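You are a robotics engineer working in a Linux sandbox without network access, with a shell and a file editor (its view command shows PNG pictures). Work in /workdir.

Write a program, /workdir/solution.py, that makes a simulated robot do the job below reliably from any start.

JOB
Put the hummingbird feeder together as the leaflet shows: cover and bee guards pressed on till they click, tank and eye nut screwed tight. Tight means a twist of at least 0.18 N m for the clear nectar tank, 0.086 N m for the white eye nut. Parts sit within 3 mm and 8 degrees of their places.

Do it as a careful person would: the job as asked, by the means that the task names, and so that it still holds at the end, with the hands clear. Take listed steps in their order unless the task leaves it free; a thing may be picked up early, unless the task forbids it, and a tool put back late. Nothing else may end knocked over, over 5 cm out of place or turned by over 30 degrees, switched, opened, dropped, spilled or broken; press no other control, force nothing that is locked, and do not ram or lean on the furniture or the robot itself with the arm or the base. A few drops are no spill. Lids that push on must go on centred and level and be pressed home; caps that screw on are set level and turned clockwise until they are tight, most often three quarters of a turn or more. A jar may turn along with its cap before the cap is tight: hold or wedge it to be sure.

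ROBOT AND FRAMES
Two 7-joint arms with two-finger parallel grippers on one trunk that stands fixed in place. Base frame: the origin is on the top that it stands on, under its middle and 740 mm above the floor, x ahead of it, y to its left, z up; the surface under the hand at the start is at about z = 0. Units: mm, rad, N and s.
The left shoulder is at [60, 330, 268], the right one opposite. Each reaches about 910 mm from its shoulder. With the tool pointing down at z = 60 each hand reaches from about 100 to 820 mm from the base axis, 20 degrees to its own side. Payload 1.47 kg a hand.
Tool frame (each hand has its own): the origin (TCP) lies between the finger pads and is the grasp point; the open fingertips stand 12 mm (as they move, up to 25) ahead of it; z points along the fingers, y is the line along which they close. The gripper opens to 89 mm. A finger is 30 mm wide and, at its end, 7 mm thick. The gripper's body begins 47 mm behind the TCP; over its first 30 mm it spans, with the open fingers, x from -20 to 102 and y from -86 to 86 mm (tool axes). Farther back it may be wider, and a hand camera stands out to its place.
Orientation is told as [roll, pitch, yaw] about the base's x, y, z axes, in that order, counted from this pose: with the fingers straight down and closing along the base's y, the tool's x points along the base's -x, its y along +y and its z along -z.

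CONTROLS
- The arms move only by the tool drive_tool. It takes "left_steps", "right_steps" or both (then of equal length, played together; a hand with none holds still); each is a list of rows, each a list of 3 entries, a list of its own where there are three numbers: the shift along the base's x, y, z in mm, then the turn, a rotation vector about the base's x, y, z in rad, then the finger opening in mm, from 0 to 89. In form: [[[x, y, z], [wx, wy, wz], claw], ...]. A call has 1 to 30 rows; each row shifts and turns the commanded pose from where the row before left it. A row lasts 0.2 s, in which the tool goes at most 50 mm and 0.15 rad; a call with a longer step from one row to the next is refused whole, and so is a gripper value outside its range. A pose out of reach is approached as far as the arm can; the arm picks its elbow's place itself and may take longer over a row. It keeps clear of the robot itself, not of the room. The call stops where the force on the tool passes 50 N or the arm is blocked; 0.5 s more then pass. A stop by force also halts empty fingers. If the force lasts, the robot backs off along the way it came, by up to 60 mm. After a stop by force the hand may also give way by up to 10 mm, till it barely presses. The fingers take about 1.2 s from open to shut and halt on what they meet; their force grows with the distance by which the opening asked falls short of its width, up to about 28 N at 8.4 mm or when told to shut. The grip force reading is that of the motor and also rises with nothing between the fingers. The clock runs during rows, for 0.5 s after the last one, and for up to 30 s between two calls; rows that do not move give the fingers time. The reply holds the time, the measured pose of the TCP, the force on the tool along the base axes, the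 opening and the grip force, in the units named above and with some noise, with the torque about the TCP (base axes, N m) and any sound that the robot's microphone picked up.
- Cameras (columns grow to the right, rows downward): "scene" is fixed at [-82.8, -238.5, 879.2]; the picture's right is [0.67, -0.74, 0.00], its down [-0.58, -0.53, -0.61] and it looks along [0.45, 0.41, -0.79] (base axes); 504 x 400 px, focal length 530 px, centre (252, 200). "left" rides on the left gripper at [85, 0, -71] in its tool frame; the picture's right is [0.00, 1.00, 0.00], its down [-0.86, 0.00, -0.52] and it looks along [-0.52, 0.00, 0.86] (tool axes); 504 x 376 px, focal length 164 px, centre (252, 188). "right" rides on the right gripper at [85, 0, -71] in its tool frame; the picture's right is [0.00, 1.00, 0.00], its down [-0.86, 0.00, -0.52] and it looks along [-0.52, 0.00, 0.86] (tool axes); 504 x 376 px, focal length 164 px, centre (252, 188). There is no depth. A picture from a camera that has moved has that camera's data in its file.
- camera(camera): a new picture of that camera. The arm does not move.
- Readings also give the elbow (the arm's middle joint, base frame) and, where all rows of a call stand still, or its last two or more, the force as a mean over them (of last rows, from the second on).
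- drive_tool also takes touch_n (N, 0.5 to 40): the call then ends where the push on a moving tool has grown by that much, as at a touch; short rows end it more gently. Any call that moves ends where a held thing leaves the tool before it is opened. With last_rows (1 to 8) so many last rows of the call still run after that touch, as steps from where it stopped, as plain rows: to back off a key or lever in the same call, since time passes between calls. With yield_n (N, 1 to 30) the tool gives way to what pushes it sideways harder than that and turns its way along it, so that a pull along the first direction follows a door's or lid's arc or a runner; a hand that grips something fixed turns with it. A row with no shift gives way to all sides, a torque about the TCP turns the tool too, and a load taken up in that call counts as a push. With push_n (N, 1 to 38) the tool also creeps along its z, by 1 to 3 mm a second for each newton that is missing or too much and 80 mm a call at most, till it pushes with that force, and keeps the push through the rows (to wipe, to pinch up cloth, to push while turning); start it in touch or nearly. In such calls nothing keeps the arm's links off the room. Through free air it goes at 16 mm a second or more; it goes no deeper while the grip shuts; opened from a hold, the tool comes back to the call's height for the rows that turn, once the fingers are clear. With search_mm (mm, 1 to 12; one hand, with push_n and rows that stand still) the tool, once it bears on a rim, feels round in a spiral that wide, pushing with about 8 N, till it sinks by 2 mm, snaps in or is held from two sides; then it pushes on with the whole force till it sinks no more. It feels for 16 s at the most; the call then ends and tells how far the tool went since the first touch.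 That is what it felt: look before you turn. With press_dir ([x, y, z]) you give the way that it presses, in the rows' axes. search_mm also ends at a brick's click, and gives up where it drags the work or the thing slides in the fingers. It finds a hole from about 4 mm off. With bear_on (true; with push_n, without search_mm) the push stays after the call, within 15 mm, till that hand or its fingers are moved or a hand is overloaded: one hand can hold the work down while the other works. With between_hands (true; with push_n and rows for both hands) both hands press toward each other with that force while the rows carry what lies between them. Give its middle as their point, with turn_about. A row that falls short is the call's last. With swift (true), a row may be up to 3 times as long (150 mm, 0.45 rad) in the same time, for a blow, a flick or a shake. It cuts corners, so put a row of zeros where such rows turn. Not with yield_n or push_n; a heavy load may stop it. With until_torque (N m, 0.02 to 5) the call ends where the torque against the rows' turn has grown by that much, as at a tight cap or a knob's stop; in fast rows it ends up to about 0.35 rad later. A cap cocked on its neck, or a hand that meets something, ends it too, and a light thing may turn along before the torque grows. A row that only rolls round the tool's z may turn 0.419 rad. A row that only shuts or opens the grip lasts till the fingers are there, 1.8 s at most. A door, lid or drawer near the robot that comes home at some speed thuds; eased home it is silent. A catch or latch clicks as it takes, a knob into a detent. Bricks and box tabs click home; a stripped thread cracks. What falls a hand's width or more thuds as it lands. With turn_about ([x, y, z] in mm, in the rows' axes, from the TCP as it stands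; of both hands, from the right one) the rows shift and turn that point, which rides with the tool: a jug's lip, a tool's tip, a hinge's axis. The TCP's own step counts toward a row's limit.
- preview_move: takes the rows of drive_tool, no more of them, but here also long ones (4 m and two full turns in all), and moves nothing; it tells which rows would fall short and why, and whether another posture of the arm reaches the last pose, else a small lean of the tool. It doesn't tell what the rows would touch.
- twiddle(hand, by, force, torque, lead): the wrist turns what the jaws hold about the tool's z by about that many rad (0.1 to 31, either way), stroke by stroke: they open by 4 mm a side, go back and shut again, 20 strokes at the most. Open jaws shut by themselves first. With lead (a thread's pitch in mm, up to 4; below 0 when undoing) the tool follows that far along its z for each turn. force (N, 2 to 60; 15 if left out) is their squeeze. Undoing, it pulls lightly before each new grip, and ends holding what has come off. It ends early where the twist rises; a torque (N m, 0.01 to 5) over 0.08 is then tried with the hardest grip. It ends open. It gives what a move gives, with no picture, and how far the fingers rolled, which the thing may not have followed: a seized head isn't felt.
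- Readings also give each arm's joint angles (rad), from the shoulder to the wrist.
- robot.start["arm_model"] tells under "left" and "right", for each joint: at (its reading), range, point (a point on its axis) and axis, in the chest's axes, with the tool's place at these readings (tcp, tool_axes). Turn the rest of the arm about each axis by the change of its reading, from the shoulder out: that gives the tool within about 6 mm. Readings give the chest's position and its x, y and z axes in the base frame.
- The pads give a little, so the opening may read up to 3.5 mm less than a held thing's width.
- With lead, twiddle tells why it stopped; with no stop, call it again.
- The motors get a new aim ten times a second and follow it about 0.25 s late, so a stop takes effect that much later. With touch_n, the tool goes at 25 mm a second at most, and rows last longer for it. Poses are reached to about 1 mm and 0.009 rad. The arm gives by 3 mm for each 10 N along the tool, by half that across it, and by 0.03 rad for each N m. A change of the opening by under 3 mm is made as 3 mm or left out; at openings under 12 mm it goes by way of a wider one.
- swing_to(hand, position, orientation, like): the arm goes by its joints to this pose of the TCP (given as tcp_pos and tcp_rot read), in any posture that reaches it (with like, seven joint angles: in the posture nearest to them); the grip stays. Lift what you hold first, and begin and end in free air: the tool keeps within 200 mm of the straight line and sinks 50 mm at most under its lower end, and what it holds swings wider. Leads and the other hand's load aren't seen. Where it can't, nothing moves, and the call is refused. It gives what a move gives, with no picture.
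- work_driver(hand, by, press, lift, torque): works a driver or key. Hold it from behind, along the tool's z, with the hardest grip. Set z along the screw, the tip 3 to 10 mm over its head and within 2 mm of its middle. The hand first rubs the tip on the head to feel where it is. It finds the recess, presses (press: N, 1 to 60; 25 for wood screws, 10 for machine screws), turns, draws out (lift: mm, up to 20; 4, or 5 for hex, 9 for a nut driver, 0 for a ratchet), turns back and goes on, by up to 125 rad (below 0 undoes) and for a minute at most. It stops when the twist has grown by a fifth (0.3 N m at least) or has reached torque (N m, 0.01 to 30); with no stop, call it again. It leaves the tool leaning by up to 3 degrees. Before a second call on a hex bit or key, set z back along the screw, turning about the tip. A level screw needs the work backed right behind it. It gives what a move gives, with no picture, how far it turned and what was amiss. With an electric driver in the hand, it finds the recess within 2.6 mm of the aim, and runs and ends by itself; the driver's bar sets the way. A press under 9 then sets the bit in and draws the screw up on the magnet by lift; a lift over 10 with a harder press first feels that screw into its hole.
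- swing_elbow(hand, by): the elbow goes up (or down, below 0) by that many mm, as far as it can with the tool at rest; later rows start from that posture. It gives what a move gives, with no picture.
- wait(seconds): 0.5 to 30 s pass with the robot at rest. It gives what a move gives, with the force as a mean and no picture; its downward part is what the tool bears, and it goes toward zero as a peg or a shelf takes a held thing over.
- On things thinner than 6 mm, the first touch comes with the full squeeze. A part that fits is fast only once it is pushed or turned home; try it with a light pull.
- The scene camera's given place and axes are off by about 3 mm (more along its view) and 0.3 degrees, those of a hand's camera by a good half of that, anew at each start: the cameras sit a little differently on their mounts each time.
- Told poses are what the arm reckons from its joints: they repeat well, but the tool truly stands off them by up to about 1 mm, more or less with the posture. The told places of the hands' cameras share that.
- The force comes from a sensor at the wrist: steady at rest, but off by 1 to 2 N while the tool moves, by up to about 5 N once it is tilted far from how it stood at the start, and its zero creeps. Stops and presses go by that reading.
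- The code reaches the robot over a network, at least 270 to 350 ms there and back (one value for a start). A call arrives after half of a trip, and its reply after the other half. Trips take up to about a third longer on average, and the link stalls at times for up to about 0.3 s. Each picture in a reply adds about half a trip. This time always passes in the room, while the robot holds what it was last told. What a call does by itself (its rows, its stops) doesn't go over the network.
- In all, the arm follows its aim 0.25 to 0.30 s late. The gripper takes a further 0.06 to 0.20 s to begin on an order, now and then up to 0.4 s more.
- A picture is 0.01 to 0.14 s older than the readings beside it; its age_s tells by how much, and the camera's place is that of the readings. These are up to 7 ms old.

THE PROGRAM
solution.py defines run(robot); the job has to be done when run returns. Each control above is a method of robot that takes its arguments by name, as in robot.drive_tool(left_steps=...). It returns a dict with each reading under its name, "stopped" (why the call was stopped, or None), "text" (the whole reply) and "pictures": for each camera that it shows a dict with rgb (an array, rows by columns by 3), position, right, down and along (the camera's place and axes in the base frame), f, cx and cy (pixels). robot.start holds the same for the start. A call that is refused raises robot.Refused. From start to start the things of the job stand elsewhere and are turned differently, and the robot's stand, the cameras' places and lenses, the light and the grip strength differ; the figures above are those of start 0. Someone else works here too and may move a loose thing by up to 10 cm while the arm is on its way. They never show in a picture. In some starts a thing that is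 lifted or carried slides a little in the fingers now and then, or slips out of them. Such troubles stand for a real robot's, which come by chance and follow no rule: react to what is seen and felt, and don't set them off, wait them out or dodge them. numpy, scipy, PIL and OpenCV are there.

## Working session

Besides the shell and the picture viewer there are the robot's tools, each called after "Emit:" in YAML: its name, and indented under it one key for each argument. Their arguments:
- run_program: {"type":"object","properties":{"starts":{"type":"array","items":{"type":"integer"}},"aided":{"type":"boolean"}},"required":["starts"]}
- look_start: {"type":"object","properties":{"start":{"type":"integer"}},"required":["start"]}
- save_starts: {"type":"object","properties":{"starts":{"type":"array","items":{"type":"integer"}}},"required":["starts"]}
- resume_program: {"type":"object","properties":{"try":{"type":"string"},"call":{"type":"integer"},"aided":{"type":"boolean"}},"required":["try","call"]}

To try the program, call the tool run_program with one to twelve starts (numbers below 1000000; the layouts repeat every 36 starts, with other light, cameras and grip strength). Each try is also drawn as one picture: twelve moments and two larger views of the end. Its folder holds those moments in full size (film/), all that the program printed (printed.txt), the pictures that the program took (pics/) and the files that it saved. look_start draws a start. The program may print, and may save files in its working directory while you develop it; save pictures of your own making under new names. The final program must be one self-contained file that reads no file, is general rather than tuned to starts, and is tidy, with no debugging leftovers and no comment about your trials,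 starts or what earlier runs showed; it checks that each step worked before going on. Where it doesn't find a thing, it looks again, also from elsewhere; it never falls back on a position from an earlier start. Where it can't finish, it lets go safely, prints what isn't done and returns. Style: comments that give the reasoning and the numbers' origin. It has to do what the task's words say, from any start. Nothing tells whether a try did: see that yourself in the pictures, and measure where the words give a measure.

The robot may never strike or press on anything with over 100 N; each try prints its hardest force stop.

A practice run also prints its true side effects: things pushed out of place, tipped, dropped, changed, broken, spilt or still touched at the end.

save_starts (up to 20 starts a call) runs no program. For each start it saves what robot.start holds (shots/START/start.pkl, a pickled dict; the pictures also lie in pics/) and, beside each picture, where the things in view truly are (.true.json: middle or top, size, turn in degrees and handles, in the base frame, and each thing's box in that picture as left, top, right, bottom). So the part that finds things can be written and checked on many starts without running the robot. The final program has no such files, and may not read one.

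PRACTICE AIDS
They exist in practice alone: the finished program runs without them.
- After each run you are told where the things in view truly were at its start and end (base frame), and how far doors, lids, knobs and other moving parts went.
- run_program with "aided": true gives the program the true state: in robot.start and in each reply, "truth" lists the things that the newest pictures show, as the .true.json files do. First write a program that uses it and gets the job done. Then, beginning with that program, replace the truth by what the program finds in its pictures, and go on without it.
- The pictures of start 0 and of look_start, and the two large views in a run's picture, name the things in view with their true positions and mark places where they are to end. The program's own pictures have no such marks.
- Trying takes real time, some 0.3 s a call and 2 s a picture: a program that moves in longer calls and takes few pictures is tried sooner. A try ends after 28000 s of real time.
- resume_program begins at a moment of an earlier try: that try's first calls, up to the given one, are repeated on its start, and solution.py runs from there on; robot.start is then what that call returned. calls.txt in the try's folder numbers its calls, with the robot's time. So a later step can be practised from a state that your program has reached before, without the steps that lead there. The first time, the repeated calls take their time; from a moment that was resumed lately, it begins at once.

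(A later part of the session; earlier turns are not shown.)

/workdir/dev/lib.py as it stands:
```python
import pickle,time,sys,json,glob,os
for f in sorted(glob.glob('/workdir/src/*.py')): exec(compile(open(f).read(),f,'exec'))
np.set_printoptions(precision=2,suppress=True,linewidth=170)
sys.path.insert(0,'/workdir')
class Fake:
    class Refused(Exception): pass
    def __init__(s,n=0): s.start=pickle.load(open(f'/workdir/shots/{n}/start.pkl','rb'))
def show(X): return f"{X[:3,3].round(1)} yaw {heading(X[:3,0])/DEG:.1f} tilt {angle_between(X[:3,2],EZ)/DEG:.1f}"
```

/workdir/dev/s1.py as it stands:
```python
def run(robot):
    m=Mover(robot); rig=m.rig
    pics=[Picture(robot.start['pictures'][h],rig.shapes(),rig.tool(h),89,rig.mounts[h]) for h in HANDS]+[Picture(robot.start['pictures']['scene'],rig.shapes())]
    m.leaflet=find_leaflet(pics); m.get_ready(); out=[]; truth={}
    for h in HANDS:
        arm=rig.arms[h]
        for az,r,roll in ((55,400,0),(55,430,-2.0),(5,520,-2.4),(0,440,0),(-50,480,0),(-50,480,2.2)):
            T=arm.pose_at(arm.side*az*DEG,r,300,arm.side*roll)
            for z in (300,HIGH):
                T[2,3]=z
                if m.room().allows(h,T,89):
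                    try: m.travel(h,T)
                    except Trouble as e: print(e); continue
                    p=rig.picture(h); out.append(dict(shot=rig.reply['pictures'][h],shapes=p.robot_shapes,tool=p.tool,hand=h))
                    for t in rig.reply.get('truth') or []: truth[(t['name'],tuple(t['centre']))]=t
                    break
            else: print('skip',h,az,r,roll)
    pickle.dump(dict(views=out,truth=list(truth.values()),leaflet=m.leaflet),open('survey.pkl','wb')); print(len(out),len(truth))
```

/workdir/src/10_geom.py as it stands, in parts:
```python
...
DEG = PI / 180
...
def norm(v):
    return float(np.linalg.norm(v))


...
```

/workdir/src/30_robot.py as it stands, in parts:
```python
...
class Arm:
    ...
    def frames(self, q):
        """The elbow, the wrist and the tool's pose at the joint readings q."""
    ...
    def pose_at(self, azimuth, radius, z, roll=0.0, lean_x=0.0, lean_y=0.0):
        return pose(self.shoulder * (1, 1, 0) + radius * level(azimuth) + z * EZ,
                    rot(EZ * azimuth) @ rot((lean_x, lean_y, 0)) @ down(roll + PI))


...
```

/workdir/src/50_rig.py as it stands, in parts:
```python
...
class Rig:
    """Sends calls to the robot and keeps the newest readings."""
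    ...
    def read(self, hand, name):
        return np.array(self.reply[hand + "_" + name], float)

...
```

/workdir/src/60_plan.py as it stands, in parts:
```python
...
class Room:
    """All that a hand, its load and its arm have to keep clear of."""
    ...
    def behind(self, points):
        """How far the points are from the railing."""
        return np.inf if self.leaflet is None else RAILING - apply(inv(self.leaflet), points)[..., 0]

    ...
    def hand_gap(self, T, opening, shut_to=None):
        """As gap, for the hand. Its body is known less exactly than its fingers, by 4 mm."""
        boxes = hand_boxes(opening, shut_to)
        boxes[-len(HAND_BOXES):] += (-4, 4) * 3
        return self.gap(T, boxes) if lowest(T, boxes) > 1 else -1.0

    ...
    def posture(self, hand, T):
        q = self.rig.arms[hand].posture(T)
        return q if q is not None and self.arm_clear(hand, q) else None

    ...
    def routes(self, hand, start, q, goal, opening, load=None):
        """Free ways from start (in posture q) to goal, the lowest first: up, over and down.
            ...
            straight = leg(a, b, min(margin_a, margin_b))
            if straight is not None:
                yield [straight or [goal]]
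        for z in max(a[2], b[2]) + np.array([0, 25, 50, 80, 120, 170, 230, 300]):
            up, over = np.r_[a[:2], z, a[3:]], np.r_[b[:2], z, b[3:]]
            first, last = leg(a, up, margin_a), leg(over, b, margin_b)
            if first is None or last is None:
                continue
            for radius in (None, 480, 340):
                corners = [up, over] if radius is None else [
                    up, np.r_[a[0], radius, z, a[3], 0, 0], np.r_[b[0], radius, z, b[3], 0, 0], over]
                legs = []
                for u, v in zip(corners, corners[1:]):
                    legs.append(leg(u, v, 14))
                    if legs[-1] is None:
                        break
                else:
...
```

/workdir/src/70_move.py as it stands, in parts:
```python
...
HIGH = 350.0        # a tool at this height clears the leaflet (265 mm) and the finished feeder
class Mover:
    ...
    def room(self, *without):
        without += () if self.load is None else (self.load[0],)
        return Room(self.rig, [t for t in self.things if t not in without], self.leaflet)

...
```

View /workdir/v/a.png

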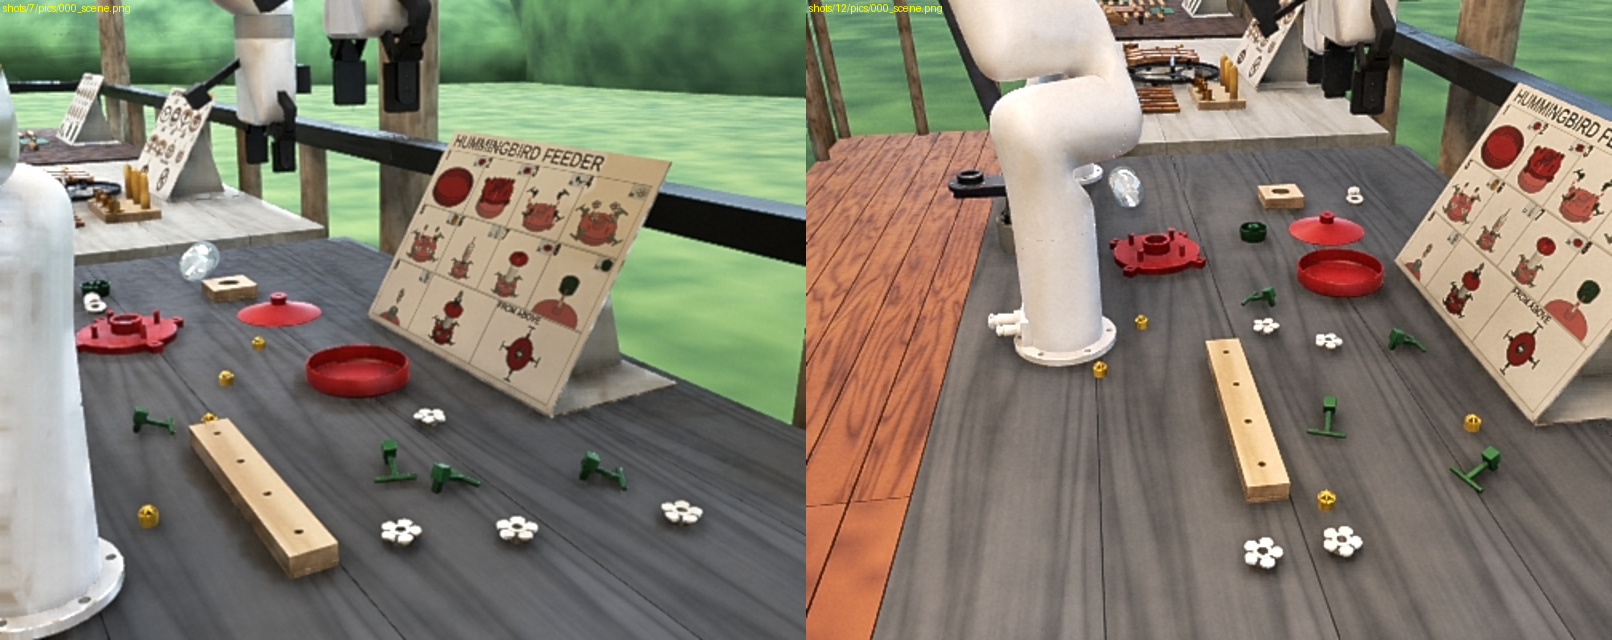

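```bash
cd /workdir && cat > dev/t6.py <<'E'
exec(open('dev/lib.py').read())
for n in range(36):
    T={}
    for f in glob.glob(f'shots/{n}/pics/*.true.json'):
        for t in json.load(open(f))['things']: T[(t['name'],tuple(t['centre']))]=t
    b=[np.array(k[1]) for k in T if 'basin' in k[0]]
    if not b: print(n,'none'); continue
    b=b[0]; d=sorted((round(norm((np.array(k[1])-b)[:2])),k[0].split()[-1]) for k in T if 'basin' not in k[0])
    base=[(round(min(norm(np.array(k[1])[:2]-(60,s)) for s in(330,-330))),k[0].split()[-1]) for k in T]
    print(n,b[:2],[round(norm(b[:2]-(60,s))) for s in(330,-330)],d[:3],'nearest base',min(base),'far',max(base),len(T))
E
python3 dev/t6.py
```

```text
0 [456. 264.] [401, 714] [(125, 'perch'), (205, 'flower'), (231, 'perch')] nearest base (156, 'perch') far (579, 'flower') 16
1 [425. -39.] [519, 467] [(137, 'guard'), (181, 'perch'), (204, 'flower')] nearest base (137, 'guard') far (505, 'moat') 16
2 [477. 253.] [424, 717] [(148, 'guard'), (149, 'perch'), (181, 'flower')] nearest base (170, 'cover') far (562, 'guard') 16
3 [ 427. -126.] [585, 420] [(115, 'flower'), (163, 'flower'), (168, 'guard')] nearest base (119, 'moat') far (491, 'guard') 16
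4 [259. 166.] [258, 534] [(131, 'guard'), (192, 'perch'), (205, 'hat')] nearest base (134, 'perch') far (592, 'moat') 16
5 [372. 220.] [331, 632] [(95, 'perch'), (116, 'perch'), (144, 'flower')] nearest base (143, 'moat') far (547, 'flower') 16
6 [ 344. -151.] [559, 336] [(115, 'guard'), (122, 'guard'), (130, 'guard')] nearest base (99, 'flower') far (557, 'guard') 16
7 [456. -62.] [557, 478] [(152, 'flower'), (156, 'guard'), (179, 'guard')] nearest base (111, 'guard') far (515, 'flower') 16
8 [306. 157.] [301, 546] [(141, 'guard'), (141, 'perch'), (147, 'flower')] nearest base (153, 'cover') far (447, 'flower') 16
9 [381.  -9.] [467, 454] [(118, 'guard'), (140, 'perch'), (153, 'flower')] nearest base (239, 'tank') far (559, 'flower') 16
10 [556.  48.] [571, 624] [(137, 'flower'), (150, 'guard'), (151, 'perch')] nearest base (234, 'perch') far (807, 'cover') 16
11 [340.  78.] [377, 495] [(117, 'flower'), (118, 'perch'), (125, 'flower')] nearest base (107, 'flower') far (568, 'hat') 16
12 [ 452. -209.] [666, 410] [(140, 'perch'), (188, 'hat'), (194, 'flower')] nearest base (94, 'guard') far (523, 'hat') 16
13 [358. -29.] [467, 424] [(119, 'guard'), (132, 'flower'), (170, 'guard')] nearest base (166, 'perch') far (553, 'guard') 16
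14 [ 444. -225.] [675, 398] [(147, 'flower'), (150, 'guard'), (173, 'perch')] nearest base (203, 'moat') far (773, 'guard') 16
15 [388.  42.] [436, 496] [(136, 'perch'), (140, 'perch'), (151, 'flower')] nearest base (107, 'moat') far (562, 'perch') 16
16 [ 395. -219.] [643, 353] [(117, 'perch'), (130, 'guard'), (152, 'guard')] nearest base (146, 'flower') far (600, 'hat') 16
17 [385. -65.] [512, 419] [(137, 'perch'), (166, 'flower'), (201, 'cover')] nearest base (102, 'guard') far (623, 'hat') 16
18 [374. 131.] [372, 558] [(134, 'perch'), (146, 'flower'), (149, 'guard')] nearest base (205, 'cover') far (523, 'perch') 16
19 [275. 128.] [295, 506] [(138, 'perch'), (152, 'perch'), (162, 'flower')] nearest base (149, 'flower') far (473, 'flower') 16
20 [252. 176.] [246, 541] [(121, 'flower'), (131, 'guard'), (176, 'guard')] nearest base (150, 'perch') far (525, 'hat') 16
21 [343. 140.] [341, 549] [(141, 'guard'), (150, 'perch'), (157, 'perch')] nearest base (131, 'flower') far (540, 'moat') 16
22 [230.  10.] [362, 380] [(140, 'flower'), (193, 'cover'), (211, 'flower')] nearest base (117, 'flower') far (470, 'flower') 16
23 [ 373. -108.] [538, 384] [(106, 'guard'), (147, 'perch'), (177, 'guard')] nearest base (139, 'perch') far (515, 'flower') 16
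24 [344.  88.] [373, 505] [(112, 'perch'), (115, 'flower'), (135, 'flower')] nearest base (185, 'cover') far (534, 'flower') 16
25 [377. -97.] [532, 393] [(137, 'perch'), (156, 'flower'), (162, 'perch')] nearest base (121, 'flower') far (555, 'perch') 16
26 [459. -57.] [556, 483] [(135, 'perch'), (142, 'flower'), (153, 'flower')] nearest base (124, 'perch') far (516, 'flower') 16
27 [176.  35.] [317, 383] [(160, 'guard'), (194, 'perch'), (216, 'guard')] nearest base (182, 'moat') far (569, 'tank') 16
28 [370. 316.] [310, 717] [(163, 'flower'), (171, 'moat'), (198, 'perch')] nearest base (157, 'cover') far (570, 'guard') 16
29 [186.  30.] [325, 381] [(148, 'guard'), (165, 'guard'), (242, 'cover')] nearest base (126, 'guard') far (518, 'guard') 16
30 [303. 208.] [272, 590] [(182, 'perch'), (183, 'flower'), (184, 'guard')] nearest base (193, 'perch') far (623, 'flower') 16
31 [ 360. -149.] [565, 350] [(116, 'flower'), (139, 'guard'), (173, 'perch')] nearest base (157, 'perch') far (563, 'perch') 16
32 [441. 187.] [407, 642] [(139, 'guard'), (163, 'tank'), (193, 'perch')] nearest base (239, 'perch') far (540, 'perch') 16
33 [351. -62.] [488, 396] [(94, 'guard'), (130, 'flower'), (159, 'guard')] nearest base (141, 'moat') far (542, 'guard') 16
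34 [345. -72.] [493, 384] [(120, 'perch'), (125, 'guard'), (128, 'flower')] nearest base (136, 'guard') far (509, 'tank') 16
35 [361. 113.] [371, 536] [(148, 'flower'), (151, 'guard'), (154, 'flower')] nearest base (135, 'flower') far (565, 'moat') 16
```

```bash
cd /workdir && sed -i 's/for radius in (None, 480, 340):/for radius in (None, 480, 340, 220):/' src/60_plan.py && cat src/[1-7]0*.py dev/log.py dev/s1.py > solution.py
```

```text
(no output)
```

Emit:
run_program:
  starts: [0,2,6,7,12,14,17,20,27]
  aided: true

```text
start 0: the program ran to its end; ended at 74 s after 43 calls; force stops 0; side effects: none; picture: runs/018_start0/film.png
truly, at the start (base frame, mm): feeder basin middle [456.0, 264.0, 12.0], turned -98.0 degrees; green perch middle [55.0, 174.0, 8.0], turned -32.0 degrees; white feeder flower middle [473.0, 60.0, 6.0], turned 11.0 degrees; green perch middle [206.0, 243.0, 8.0], turned 144.0 degrees; white feeder flower middle [557.0, -33.0, 6.0], turned 31.0 degrees; green perch middle [362.0, 53.0, 8.0], turned -136.0 degrees; white feeder flower middle [427.0, -98.0, 6.0], turned 12.0 degrees; green perch middle [352.0, 195.0, 8.0], turned 27.0 degrees; white feeder flower middle [362.0, -103.0, 6.0], turned -8.0 degrees; red rain hat middle [375.0, 494.0, 15.0], turned -174.0 degrees; green ant moat middle [497.0, 514.0, 11.0], turned 164.0 degrees; feeder cover middle [178.0, 534.0, 16.0], turned 60.0 degrees; yellow bee guard middle [503.0, -26.0, 8.0], turned -118.0 degrees; yellow bee guard middle [423.0, -26.0, 8.0], turned 19.0 degrees; yellow bee guard middle [319.0, -52.0, 8.0], turned 162.0 degrees; yellow bee guard middle [457.0, -160.0, 8.0], turned 108.0 degrees
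truly, at the end (base frame, mm): feeder basin middle [456.0, 264.0, 12.0], turned -98.0 degrees; green perch middle [55.0, 174.0, 8.0], turned -32.0 degrees; white feeder flower middle [473.0, 60.0, 6.0], turned 11.0 degrees; green perch middle [206.0, 243.0, 8.0], turned 144.0 degrees; white feeder flower middle [557.0, -33.0, 6.0], turned 31.0 degrees; green perch middle [362.0, 53.0, 8.0], turned -136.0 degrees; white feeder flower middle [427.0, -98.0, 6.0], turned 12.0 degrees; green perch middle [352.0, 195.0, 8.0], turned 27.0 degrees; white feeder flower middle [362.0, -103.0, 6.0], turned -8.0 degrees; red rain hat middle [375.0, 494.0, 15.0], turned -174.0 degrees; green ant moat middle [497.0, 514.0, 11.0], turned 164.0 degrees; feeder cover middle [178.0, 534.0, 16.0], turned 60.0 degrees; yellow bee guard middle [503.0, -26.0, 8.0], turned -118.0 degrees; yellow bee guard middle [423.0, -26.0, 8.0], turned 19.0 degrees; yellow bee guard middle [319.0, -52.0, 8.0], turned 162.0 degrees; yellow bee guard middle [457.0, -160.0, 8.0], turned 108.0 degrees
12 17

start 2: the program ran to its end; ended at 75 s after 43 calls; force stops 0; side effects: none; picture: runs/018_start2/film.png
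truly, at the start (base frame, mm): feeder basin middle [477.0, 253.0, 12.0], turned 166.0 degrees; green perch middle [332.0, 218.0, 8.0], turned 92.0 degrees; white feeder flower middle [305.0, 310.0, 6.0], turned 127.0 degrees; green perch middle [171.0, -29.0, 8.0], turned 57.0 degrees; white feeder flower middle [495.0, 62.0, 6.0], turned -56.0 degrees; green perch middle [288.0, -106.0, 12.0], turned -130.0 degrees; white feeder flower middle [358.0, -82.0, 6.0], turned 66.0 degrees; green perch middle [125.0, 159.0, 8.0], turned 21.0 degrees; white feeder flower middle [201.0, -212.0, 6.0], turned 70.0 degrees; red rain hat middle [568.0, 516.0, 15.0], turned 93.0 degrees; green ant moat middle [392.0, 716.0, 11.0], turned 44.0 degrees; feeder cover middle [75.0, 499.0, 16.0], turned 82.0 degrees; yellow bee guard middle [383.0, 139.0, 8.0], turned 171.0 degrees; yellow bee guard middle [325.0, 39.0, 8.0], turned -37.0 degrees; yellow bee guard middle [432.0, 14.0, 8.0], turned 54.0 degrees; yellow bee guard middle [578.0, -111.0, 8.0], turned -19.0 degrees
truly, at the end (base frame, mm): feeder basin middle [477.0, 253.0, 12.0], turned 166.0 degrees; green perch middle [332.0, 218.0, 8.0], turned 92.0 degrees; white feeder flower middle [305.0, 310.0, 6.0], turned 127.0 degrees; green perch middle [171.0, -29.0, 8.0], turned 57.0 degrees; white feeder flower middle [495.0, 62.0, 6.0], turned -56.0 degrees; green perch middle [288.0, -106.0, 12.0], turned -130.0 degrees; white feeder flower middle [358.0, -82.0, 6.0], turned 66.0 degrees; green perch middle [125.0, 159.0, 8.0], turned 21.0 degrees; white feeder flower middle [201.0, -212.0, 6.0], turned 70.0 degrees; red rain hat middle [568.0, 516.0, 15.0], turned 93.0 degrees; green ant moat middle [392.0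, 716.0, 11.0], turned 44.0 degrees; feeder cover middle [75.0, 499.0, 16.0], turned 82.0 degrees; yellow bee guard middle [383.0, 139.0, 8.0], turned 171.0 degrees; yellow bee guard middle [325.0, 39.0, 8.0], turned -37.0 degrees; yellow bee guard middle [432.0, 14.0, 8.0], turned 54.0 degrees; yellow bee guard middle [578.0, -111.0, 8.0], turned -19.0 degrees
12 17

start 6: the program ran to its end; ended at 75 s after 43 calls; force stops 0; side effects: none; picture: runs/018_start6/film.png
truly, at the start (base frame, mm): feeder basin middle [344.0, -151.0, 12.0], turned -99.0 degrees; green perch middle [370.0, -316.0, 8.0], turned 95.0 degrees; white feeder flower middle [346.0, -481.0, 6.0], turned 179.0 degrees; green perch middle [480.0, -267.0, 8.0], turned -110.0 degrees; white feeder flower middle [195.0, -82.0, 6.0], turned -70.0 degrees; green perch middle [209.0, -97.0, 8.0], turned 25.0 degrees; white feeder flower middle [137.0, -392.0, 6.0], turned 27.0 degrees; green perch middle [512.0, -383.0, 8.0], turned 42.0 degrees; white feeder flower middle [417.0, -498.0, 6.0], turned -150.0 degrees; red rain hat middle [522.0, 87.0, 15.0], turned -69.0 degrees; green ant moat middle [366.0, 207.0, 11.0], turned 89.0 degrees; feeder cover middle [306.0, 60.0, 16.0], turned -86.0 degrees; yellow bee guard middle [307.0, -267.0, 8.0], turned 122.0 degrees; yellow bee guard middle [217.0, -178.0, 8.0], turned -83.0 degrees; yellow bee guard middle [379.0, -261.0, 8.0], turned 1.0 degrees; yellow bee guard middle [584.0, -520.0, 8.0], turned 124.0 degrees
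truly, at the end (base frame, mm): feeder basin middle [344.0, -151.0, 12.0], turned -99.0 degrees; green perch middle [370.0, -316.0, 8.0], turned 95.0 degrees; white feeder flower middle [346.0, -481.0, 6.0], turned 179.0 degrees; green perch middle [480.0, -267.0, 8.0], turned -110.0 degrees; white feeder flower middle [195.0, -82.0, 6.0], turned -70.0 degrees; green perch middle [209.0, -97.0, 8.0], turned 25.0 degrees; white feeder flower middle [137.0, -392.0, 6.0], turned 27.0 degrees; green perch middle [512.0, -383.0, 8.0], turned 42.0 degrees; white feeder flower middle [417.0, -498.0, 6.0], turned -150.0 degrees; red rain hat middle [522.0, 87.0, 15.0], turned -69.0 degrees; green ant moat middle [366.0, 207.0, 11.0], turned 89.0 degrees; feeder cover middle [306.0, 60.0, 16.0], turned -86.0 degrees; yellow bee guard middle [307.0, -267.0, 8.0], turned 122.0 degrees; yellow bee guard middle [217.0, -178.0, 8.0], turned -83.0 degrees; yellow bee guard middle [379.0, -261.0, 8.0], turned 1.0 degrees; yellow bee guard middle [584.0, -520.0, 8.0], turned 124.0 degrees
12 16

start 7: the program ran to its end; ended at 82 s after 45 calls; force stops 0; side effects: none; picture: runs/018_start7/film.png
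truly, at the start (base frame, mm): feeder basin middle [456.0, -62.0, 12.0], turned 121.0 degrees; green perch middle [206.0, -88.0, 8.0], turned -10.0 degrees; white feeder flower middle [330.0, -402.0, 6.0], turned 44.0 degrees; green perch middle [541.0, -402.0, 8.0], turned -34.0 degrees; white feeder flower middle [550.0, -490.0, 6.0], turned 114.0 degrees; green perch middle [412.0, -344.0, 8.0], turned 14.0 degrees; white feeder flower middle [467.0, -214.0, 6.0], turned 88.0 degrees; green perch middle [379.0, -293.0, 8.0], turned -106.0 degrees; white feeder flower middle [413.0, -446.0, 6.0], turned -164.0 degrees; red rain hat middle [471.0, 236.0, 15.0], turned -101.0 degrees; green ant moat middle [252.0, 479.0, 11.0], turned 66.0 degrees; feeder cover middle [248.0, 231.0, 16.0], turned 106.0 degrees; yellow bee guard middle [392.0, 105.0, 8.0], turned -159.0 degrees; yellow bee guard middle [314.0, 3.0, 8.0], turned -173.0 degrees; yellow bee guard middle [156.0, -274.0, 8.0], turned 176.0 degrees; yellow bee guard middle [260.0, -110.0, 8.0], turned 64.0 degrees
truly, at the end (base frame, mm): feeder basin middle [456.0, -62.0, 12.0], turned 121.0 degrees; green perch middle [206.0, -88.0, 8.0], turned -10.0 degrees; white feeder flower middle [330.0, -402.0, 6.0], turned 44.0 degrees; green perch middle [541.0, -402.0, 8.0], turned -34.0 degrees; white feeder flower middle [550.0, -490.0, 6.0], turned 114.0 degrees; green perch middle [412.0, -344.0, 8.0], turned 14.0 degrees; white feeder flower middle [467.0, -214.0, 6.0], turned 88.0 degrees; green perch middle [379.0, -293.0, 8.0], turned -106.0 degrees; white feeder flower middle [413.0, -446.0, 6.0], turned -164.0 degrees; red rain hat middle [471.0, 236.0, 15.0], turned -101.0 degrees; green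 ant moat middle [252.0, 479.0, 11.0], turned 66.0 degrees; feeder cover middle [248.0, 231.0, 16.0], turned 106.0 degrees; yellow bee guard middle [392.0, 105.0, 8.0], turned -159.0 degrees; yellow bee guard middle [314.0, 3.0, 8.0], turned -173.0 degrees; yellow bee guard middle [156.0, -274.0, 8.0], turned 176.0 degrees; yellow bee guard middle [260.0, -110.0, 8.0], turned 64.0 degrees
12 16

start 12: the program ran to its end; ended at 83 s after 45 calls; force stops 0; side effects: none; picture: runs/018_start12/film.png
truly, at the start (base frame, mm): feeder basin middle [452.0, -209.0, 12.0], turned 80.0 degrees; green perch middle [475.0, -408.0, 8.0], turned 9.0 degrees; white feeder flower middle [300.0, -729.0, 6.0], turned -88.0 degrees; green perch middle [337.0, -553.0, 8.0], turned -111.0 degrees; white feeder flower middle [231.0, -731.0, 6.0], turned -10.0 degrees; green perch middle [460.0, -654.0, 8.0], turned -159.0 degrees; white feeder flower middle [313.0, -344.0, 6.0], turned -157.0 degrees; green perch middle [324.0, -266.0, 8.0], turned 141.0 degrees; white feeder flower middle [382.0, -393.0, 6.0], turned 126.0 degrees; red rain hat middle [484.0, -24.0, 15.0], turned -70.0 degrees; green ant moat middle [358.0, -36.0, 11.0], turned 145.0 degrees; feeder cover middle [196.0, -88.0, 16.0], turned -36.0 degrees; yellow bee guard middle [302.0, -673.0, 8.0], turned -164.0 degrees; yellow bee guard middle [487.0, -579.0, 8.0], turned -50.0 degrees; yellow bee guard middle [157.0, -307.0, 8.0], turned -17.0 degrees; yellow bee guard middle [101.0, -415.0, 8.0], turned -130.0 degrees
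truly, at the end (base frame, mm): feeder basin middle [452.0, -209.0, 12.0], turned 80.0 degrees; green perch middle [475.0, -408.0, 8.0], turned 9.0 degrees; white feeder flower middle [300.0, -729.0, 6.0], turned -88.0 degrees; green perch middle [337.0, -553.0, 8.0], turned -111.0 degrees; white feeder flower middle [231.0, -731.0, 6.0], turned -10.0 degrees; green perch middle [460.0, -654.0, 8.0], turned -159.0 degrees; white feeder flower middle [313.0, -344.0, 6.0], turned -157.0 degrees; green perch middle [324.0, -266.0, 8.0], turned 141.0 degrees; white feeder flower middle [382.0, -393.0, 6.0], turned 126.0 degrees; red rain hat middle [484.0, -24.0, 15.0], turned -70.0 degrees; green ant moat middle [358.0, -36.0, 11.0], turned 145.0 degrees; feeder cover middle [196.0, -88.0, 16.0], turned -36.0 degrees; yellow bee guard middle [302.0, -673.0, 8.0], turned -164.0 degrees; yellow bee guard middle [487.0, -579.0, 8.0], turned -50.0 degrees; yellow bee guard middle [157.0, -307.0, 8.0], turned -17.0 degrees; yellow bee guard middle [101.0, -415.0, 8.0], turned -130.0 degrees
12 16

start 14: the program ran to its end; ended at 49 s after 45 calls; force stops 0; side effects: none; picture: runs/018_start14/film.png
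truly, at the start (base frame, mm): feeder basin middle [444.0, -225.0, 12.0], turned 56.0 degrees; green perch middle [568.0, -345.0, 8.0], turned -61.0 degrees; white feeder flower middle [707.0, -288.0, 6.0], turned 125.0 degrees; green perch middle [777.0, -456.0, 8.0], turned 16.0 degrees; white feeder flower middle [591.0, -213.0, 6.0], turned 127.0 degrees; green perch middle [639.0, -391.0, 8.0], turned 31.0 degrees; white feeder flower middle [660.0, -472.0, 6.0], turned -89.0 degrees; green perch middle [322.0, -376.0, 8.0], turned -151.0 degrees; white feeder flower middle [405.0, -514.0, 6.0], turned 41.0 degrees; red rain hat middle [360.0, 13.0, 15.0], turned -122.0 degrees; green ant moat middle [120.0, 136.0, 11.0], turned 38.0 degrees; feeder cover middle [138.0, -103.0, 16.0], turned 111.0 degrees; yellow bee guard middle [828.0, -416.0, 8.0], turned 99.0 degrees; yellow bee guard middle [535.0, -389.0, 8.0], turned -151.0 degrees; yellow bee guard middle [530.0, -102.0, 8.0], turned 172.0 degrees; yellow bee guard middle [481.0, -612.0, 8.0], turned 6.0 degrees
truly, at the end (base frame, mm): feeder basin middle [444.0, -225.0, 12.0], turned 56.0 degrees; green perch middle [568.0, -345.0, 8.0], turned -61.0 degrees; white feeder flower middle [707.0, -288.0, 6.0], turned 125.0 degrees; green perch middle [777.0, -456.0, 8.0], turned 16.0 degrees; white feeder flower middle [591.0, -213.0, 6.0], turned 127.0 degrees; green perch middle [639.0, -391.0, 8.0], turned 31.0 degrees; white feeder flower middle [660.0, -472.0, 6.0], turned -89.0 degrees; green perch middle [322.0, -376.0, 8.0], turned -151.0 degrees; white feeder flower middle [405.0, -514.0, 6.0], turned 41.0 degrees; red rain hat middle [360.0, 13.0, 15.0], turned -122.0 degrees; green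 ant moat middle [120.0, 136.0, 11.0], turned 38.0 degrees; feeder cover middle [138.0, -103.0, 16.0], turned 111.0 degrees; yellow bee guard middle [828.0, -416.0, 8.0], turned 99.0 degrees; yellow bee guard middle [535.0, -389.0, 8.0], turned -151.0 degrees; yellow bee guard middle [530.0, -102.0, 8.0], turned 172.0 degrees; yellow bee guard middle [481.0, -612.0, 8.0], turned 6.0 degrees
skip left 55 400 0
skip left 55 430 -2.0
skip left 5 520 -2.4
skip left 0 440 0
there is no free way for the right hand
there is no free way for the right hand
skip right -50 480 0
there is no free way for the right hand
there is no free way for the right hand
skip right -50 480 2.2
6 16

start 17: the program ran to its end; ended at 82 s after 45 calls; force stops 0; side effects: none; picture: runs/018_start17/film.png
truly, at the start (base frame, mm): feeder basin middle [385.0, -65.0, 12.0], turned -100.0 degrees; green perch middle [387.0, -421.0, 8.0], turned 51.0 degrees; white feeder flower middle [469.0, -347.0, 6.0], turned 101.0 degrees; green perch middle [380.0, -536.0, 8.0], turned -166.0 degrees; white feeder flower middle [505.0, -582.0, 6.0], turned 171.0 degrees; green perch middle [408.0, -200.0, 8.0], turned -179.0 degrees; white feeder flower middle [513.0, -171.0, 6.0], turned 11.0 degrees; green perch middle [229.0, -540.0, 10.0], turned 58.0 degrees; white feeder flower middle [532.0, -515.0, 6.0], turned 115.0 degrees; red rain hat middle [607.0, 31.0, 15.0], turned 51.0 degrees; green ant moat middle [321.0, 145.0, 11.0], turned -118.0 degrees; feeder cover middle [190.0, -18.0, 16.0], turned -107.0 degrees; yellow bee guard middle [457.0, -479.0, 8.0], turned -72.0 degrees; yellow bee guard middle [530.0, -368.0, 8.0], turned -90.0 degrees; yellow bee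 guard middle [149.0, -379.0, 8.0], turned -133.0 degrees; yellow bee guard middle [515.0, -334.0, 8.0], turned -160.0 degrees
truly, at the end (base frame, mm): feeder basin middle [385.0, -65.0, 12.0], turned -100.0 degrees; green perch middle [387.0, -421.0, 8.0], turned 51.0 degrees; white feeder flower middle [469.0, -347.0, 6.0], turned 101.0 degrees; green perch middle [380.0, -536.0, 8.0], turned -166.0 degrees; white feeder flower middle [505.0, -582.0, 6.0], turned 171.0 degrees; green perch middle [408.0, -200.0, 8.0], turned -179.0 degrees; white feeder flower middle [513.0, -171.0, 6.0], turned 11.0 degrees; green perch middle [229.0, -540.0, 10.0], turned 58.0 degrees; white feeder flower middle [532.0, -515.0, 6.0], turned 115.0 degrees; red rain hat middle [607.0, 31.0, 15.0], turned 51.0 degrees; green ant moat middle [321.0, 145.0, 11.0], turned -118.0 degrees; feeder cover middle [190.0, -18.0, 16.0], turned -107.0 degrees; yellow bee guard middle [457.0, -479.0, 8.0], turned -72.0 degrees; yellow bee guard middle [530.0, -368.0, 8.0], turned -90.0 degrees; yellow bee guard middle [149.0, -379.0, 8.0], turned -133.0 degrees; yellow bee guard middle [515.0, -334.0, 8.0], turned -160.0 degrees
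12 17

start 20: the program ran to its end; ended at 83 s after 45 calls; force stops 0; side effects: none; picture: runs/018_start20/film.png
truly, at the start (base frame, mm): feeder basin middle [252.0, 176.0, 12.0], turned 91.0 degrees; green perch middle [69.0, 180.0, 8.0], turned 128.0 degrees; white feeder flower middle [309.0, -2.0, 6.0], turned -60.0 degrees; green perch middle [369.0, -306.0, 8.0], turned -168.0 degrees; white feeder flower middle [445.0, -143.0, 6.0], turned 163.0 degrees; green perch middle [349.0, -75.0, 8.0], turned -150.0 degrees; white feeder flower middle [192.0, 71.0, 6.0], turned 167.0 degrees; green perch middle [411.0, 3.0, 8.0], turned -50.0 degrees; white feeder flower middle [100.0, -100.0, 6.0], turned 90.0 degrees; red rain hat middle [580.0, 403.0, 15.0], turned -94.0 degrees; green ant moat middle [344.0, 609.0, 11.0], turned -140.0 degrees; feeder cover middle [353.0, 378.0, 16.0], turned -83.0 degrees; yellow bee guard middle [397.0, 76.0, 8.0], turned -88.0 degrees; yellow bee guard middle [486.0, 69.0, 8.0], turned 56.0 degrees; yellow bee guard middle [358.0, -169.0, 8.0], turned 45.0 degrees; yellow bee guard middle [367.0, 113.0, 8.0], turned -78.0 degrees
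truly, at the end (base frame, mm): feeder basin middle [252.0, 176.0, 12.0], turned 91.0 degrees; green perch middle [69.0, 180.0, 8.0], turned 128.0 degrees; white feeder flower middle [309.0, -2.0, 6.0], turned -60.0 degrees; green perch middle [369.0, -306.0, 8.0], turned -168.0 degrees; white feeder flower middle [445.0, -143.0, 6.0], turned 163.0 degrees; green perch middle [349.0, -75.0, 8.0], turned -150.0 degrees; white feeder flower middle [192.0, 71.0, 6.0], turned 167.0 degrees; green perch middle [411.0, 3.0, 8.0], turned -50.0 degrees; white feeder flower middle [100.0, -100.0, 6.0], turned 90.0 degrees; red rain hat middle [580.0, 403.0, 15.0], turned -94.0 degrees; green ant moat middle [344.0, 609.0, 11.0], turned -140.0 degrees; feeder cover middle [353.0, 378.0, 16.0], turned -83.0 degrees; yellow bee guard middle [397.0, 76.0, 8.0], turned -88.0 degrees; yellow bee guard middle [486.0, 69.0, 8.0], turned 56.0 degrees; yellow bee guard middle [358.0, -169.0, 8.0], turned 45.0 degrees; yellow bee guard middle [367.0, 113.0, 8.0], turned -78.0 degrees
12 18

start 27: the program ran to its end; ended at 83 s after 45 calls; force stops 0; side effects: none; picture: runs/018_start27/film.png
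truly, at the start (base frame, mm): feeder basin middle [176.0, 35.0, 12.0], turned 110.0 degrees; green perch middle [348.0, -434.0, 8.0], turned -93.0 degrees; white feeder flower middle [336.0, -154.0, 6.0], turned -31.0 degrees; green perch middle [360.0, -84.0, 8.0], turned -134.0 degrees; white feeder flower middle [369.0, -302.0, 6.0], turned -115.0 degrees; green perch middle [204.0, -157.0, 13.0], turned 79.0 degrees; white feeder flower middle [479.0, -426.0, 6.0], turned -164.0 degrees; green perch middle [452.0, -66.0, 8.0], turned 64.0 degrees; red rain hat middle [484.0, 260.0, 15.0], turned -92.0 degrees; green ant moat middle [148.0, 489.0, 11.0], turned 16.0 degrees; feeder cover middle [303.0, 249.0, 16.0], turned 177.0 degrees; yellow bee guard middle [392.0, 46.0, 8.0], turned 92.0 degrees; yellow bee guard middle [393.0, -19.0, 8.0], turned -24.0 degrees; yellow bee guard middle [320.0, 105.0, 8.0], turned -67.0 degrees; yellow bee guard middle [482.0, -15.0, 8.0], turned -25.0 degrees; clear nectar tank middle [625.0, 395.0, 27.0], turned -65.0 degrees
truly, at the end (base frame, mm): feeder basin middle [176.0, 35.0, 12.0], turned 110.0 degrees; green perch middle [348.0, -434.0, 8.0], turned -93.0 degrees; white feeder flower middle [336.0, -154.0, 6.0], turned -31.0 degrees; green perch middle [360.0, -84.0, 8.0], turned -134.0 degrees; white feeder flower middle [369.0, -302.0, 6.0], turned -115.0 degrees; green perch middle [204.0, -157.0, 13.0], turned 79.0 degrees; white feeder flower middle [479.0, -426.0, 6.0], turned -164.0 degrees; green perch middle [452.0, -66.0, 8.0], turned 64.0 degrees; white feeder flower middle [117.0, -211.0, 6.0], turned 97.0 degrees; red rain hat middle [484.0, 260.0, 15.0], turned -92.0 degrees; green ant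 moat middle [148.0, 489.0, 11.0], turned 16.0 degrees; feeder cover middle [303.0, 249.0, 16.0], turned 177.0 degrees; yellow bee guard middle [392.0, 46.0, 8.0], turned 92.0 degrees; yellow bee guard middle [393.0, -19.0, 8.0], turned -24.0 degrees; yellow bee guard middle [320.0, 105.0, 8.0], turned -67.0 degrees; yellow bee guard middle [482.0, -15.0, 8.0], turned -25.0 degrees
12 17
```

```bash
cd /workdir && cat > dev/t7.py <<'E'
exec(open('dev/lib.py').read())
F=Fake(14); rig=Rig(F); d=pickle.load(open('runs/018_start14/survey.pkl','rb')); room=Room(rig,[],d['leaflet']); h='left'; arm=rig.arms[h]
q=np.array([0.47,0.14,0.23,1.52,-0.03,1.48,-1.77]); T=arm.frames(q)[2]
print(room.behind(arm.shoulder))
for az in (60,85,110,135,30,0):
  for r in (420,340):
    G=arm.pose_at(az*DEG,r,HIGH); print(az,r,room.posture(h,G) is not None,room.hand_gap(G,89), len(list(room.routes(h,T,q,G,89))))
for r in (150,180,200,220,250):
  print(r,[(room.posture(h,arm.pose_at(48*DEG,r,HIGH,roll)) is not None, round(room.hand_gap(arm.pose_at(48*DEG,r,HIGH,roll),89))) for roll in (0,1,1.57,2.5)])
E
python3 dev/t7.py
```

```text
294.6812131465698
60 420 False -229.43042190989252 0
60 340 False -151.17729743545522 0
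85 420 False -141.4323645806545 0
85 340 False -77.53751096943813 0
110 420 True 9.12039890637584 0
110 340 True 40.0 0
135 420 True 40.0 0
135 340 True 40.0 0
30 420 False -216.91872160846344 0
30 340 False -140.83639627971047 0
0 420 False -75.16265626959887 0
0 340 True -21.637327716651384 0
150 [(True, 33), (True, 40), (True, 40), (True, 40)]
180 [(True, 3), (True, 30), (True, 19), (True, 40)]
200 [(True, -17), (True, 10), (True, -1), (True, 29)]
220 [(True, -37), (True, -10), (True, -21), (True, 9)]
250 [(False, -67), (False, -40), (False, -51), (False, -21)]
```

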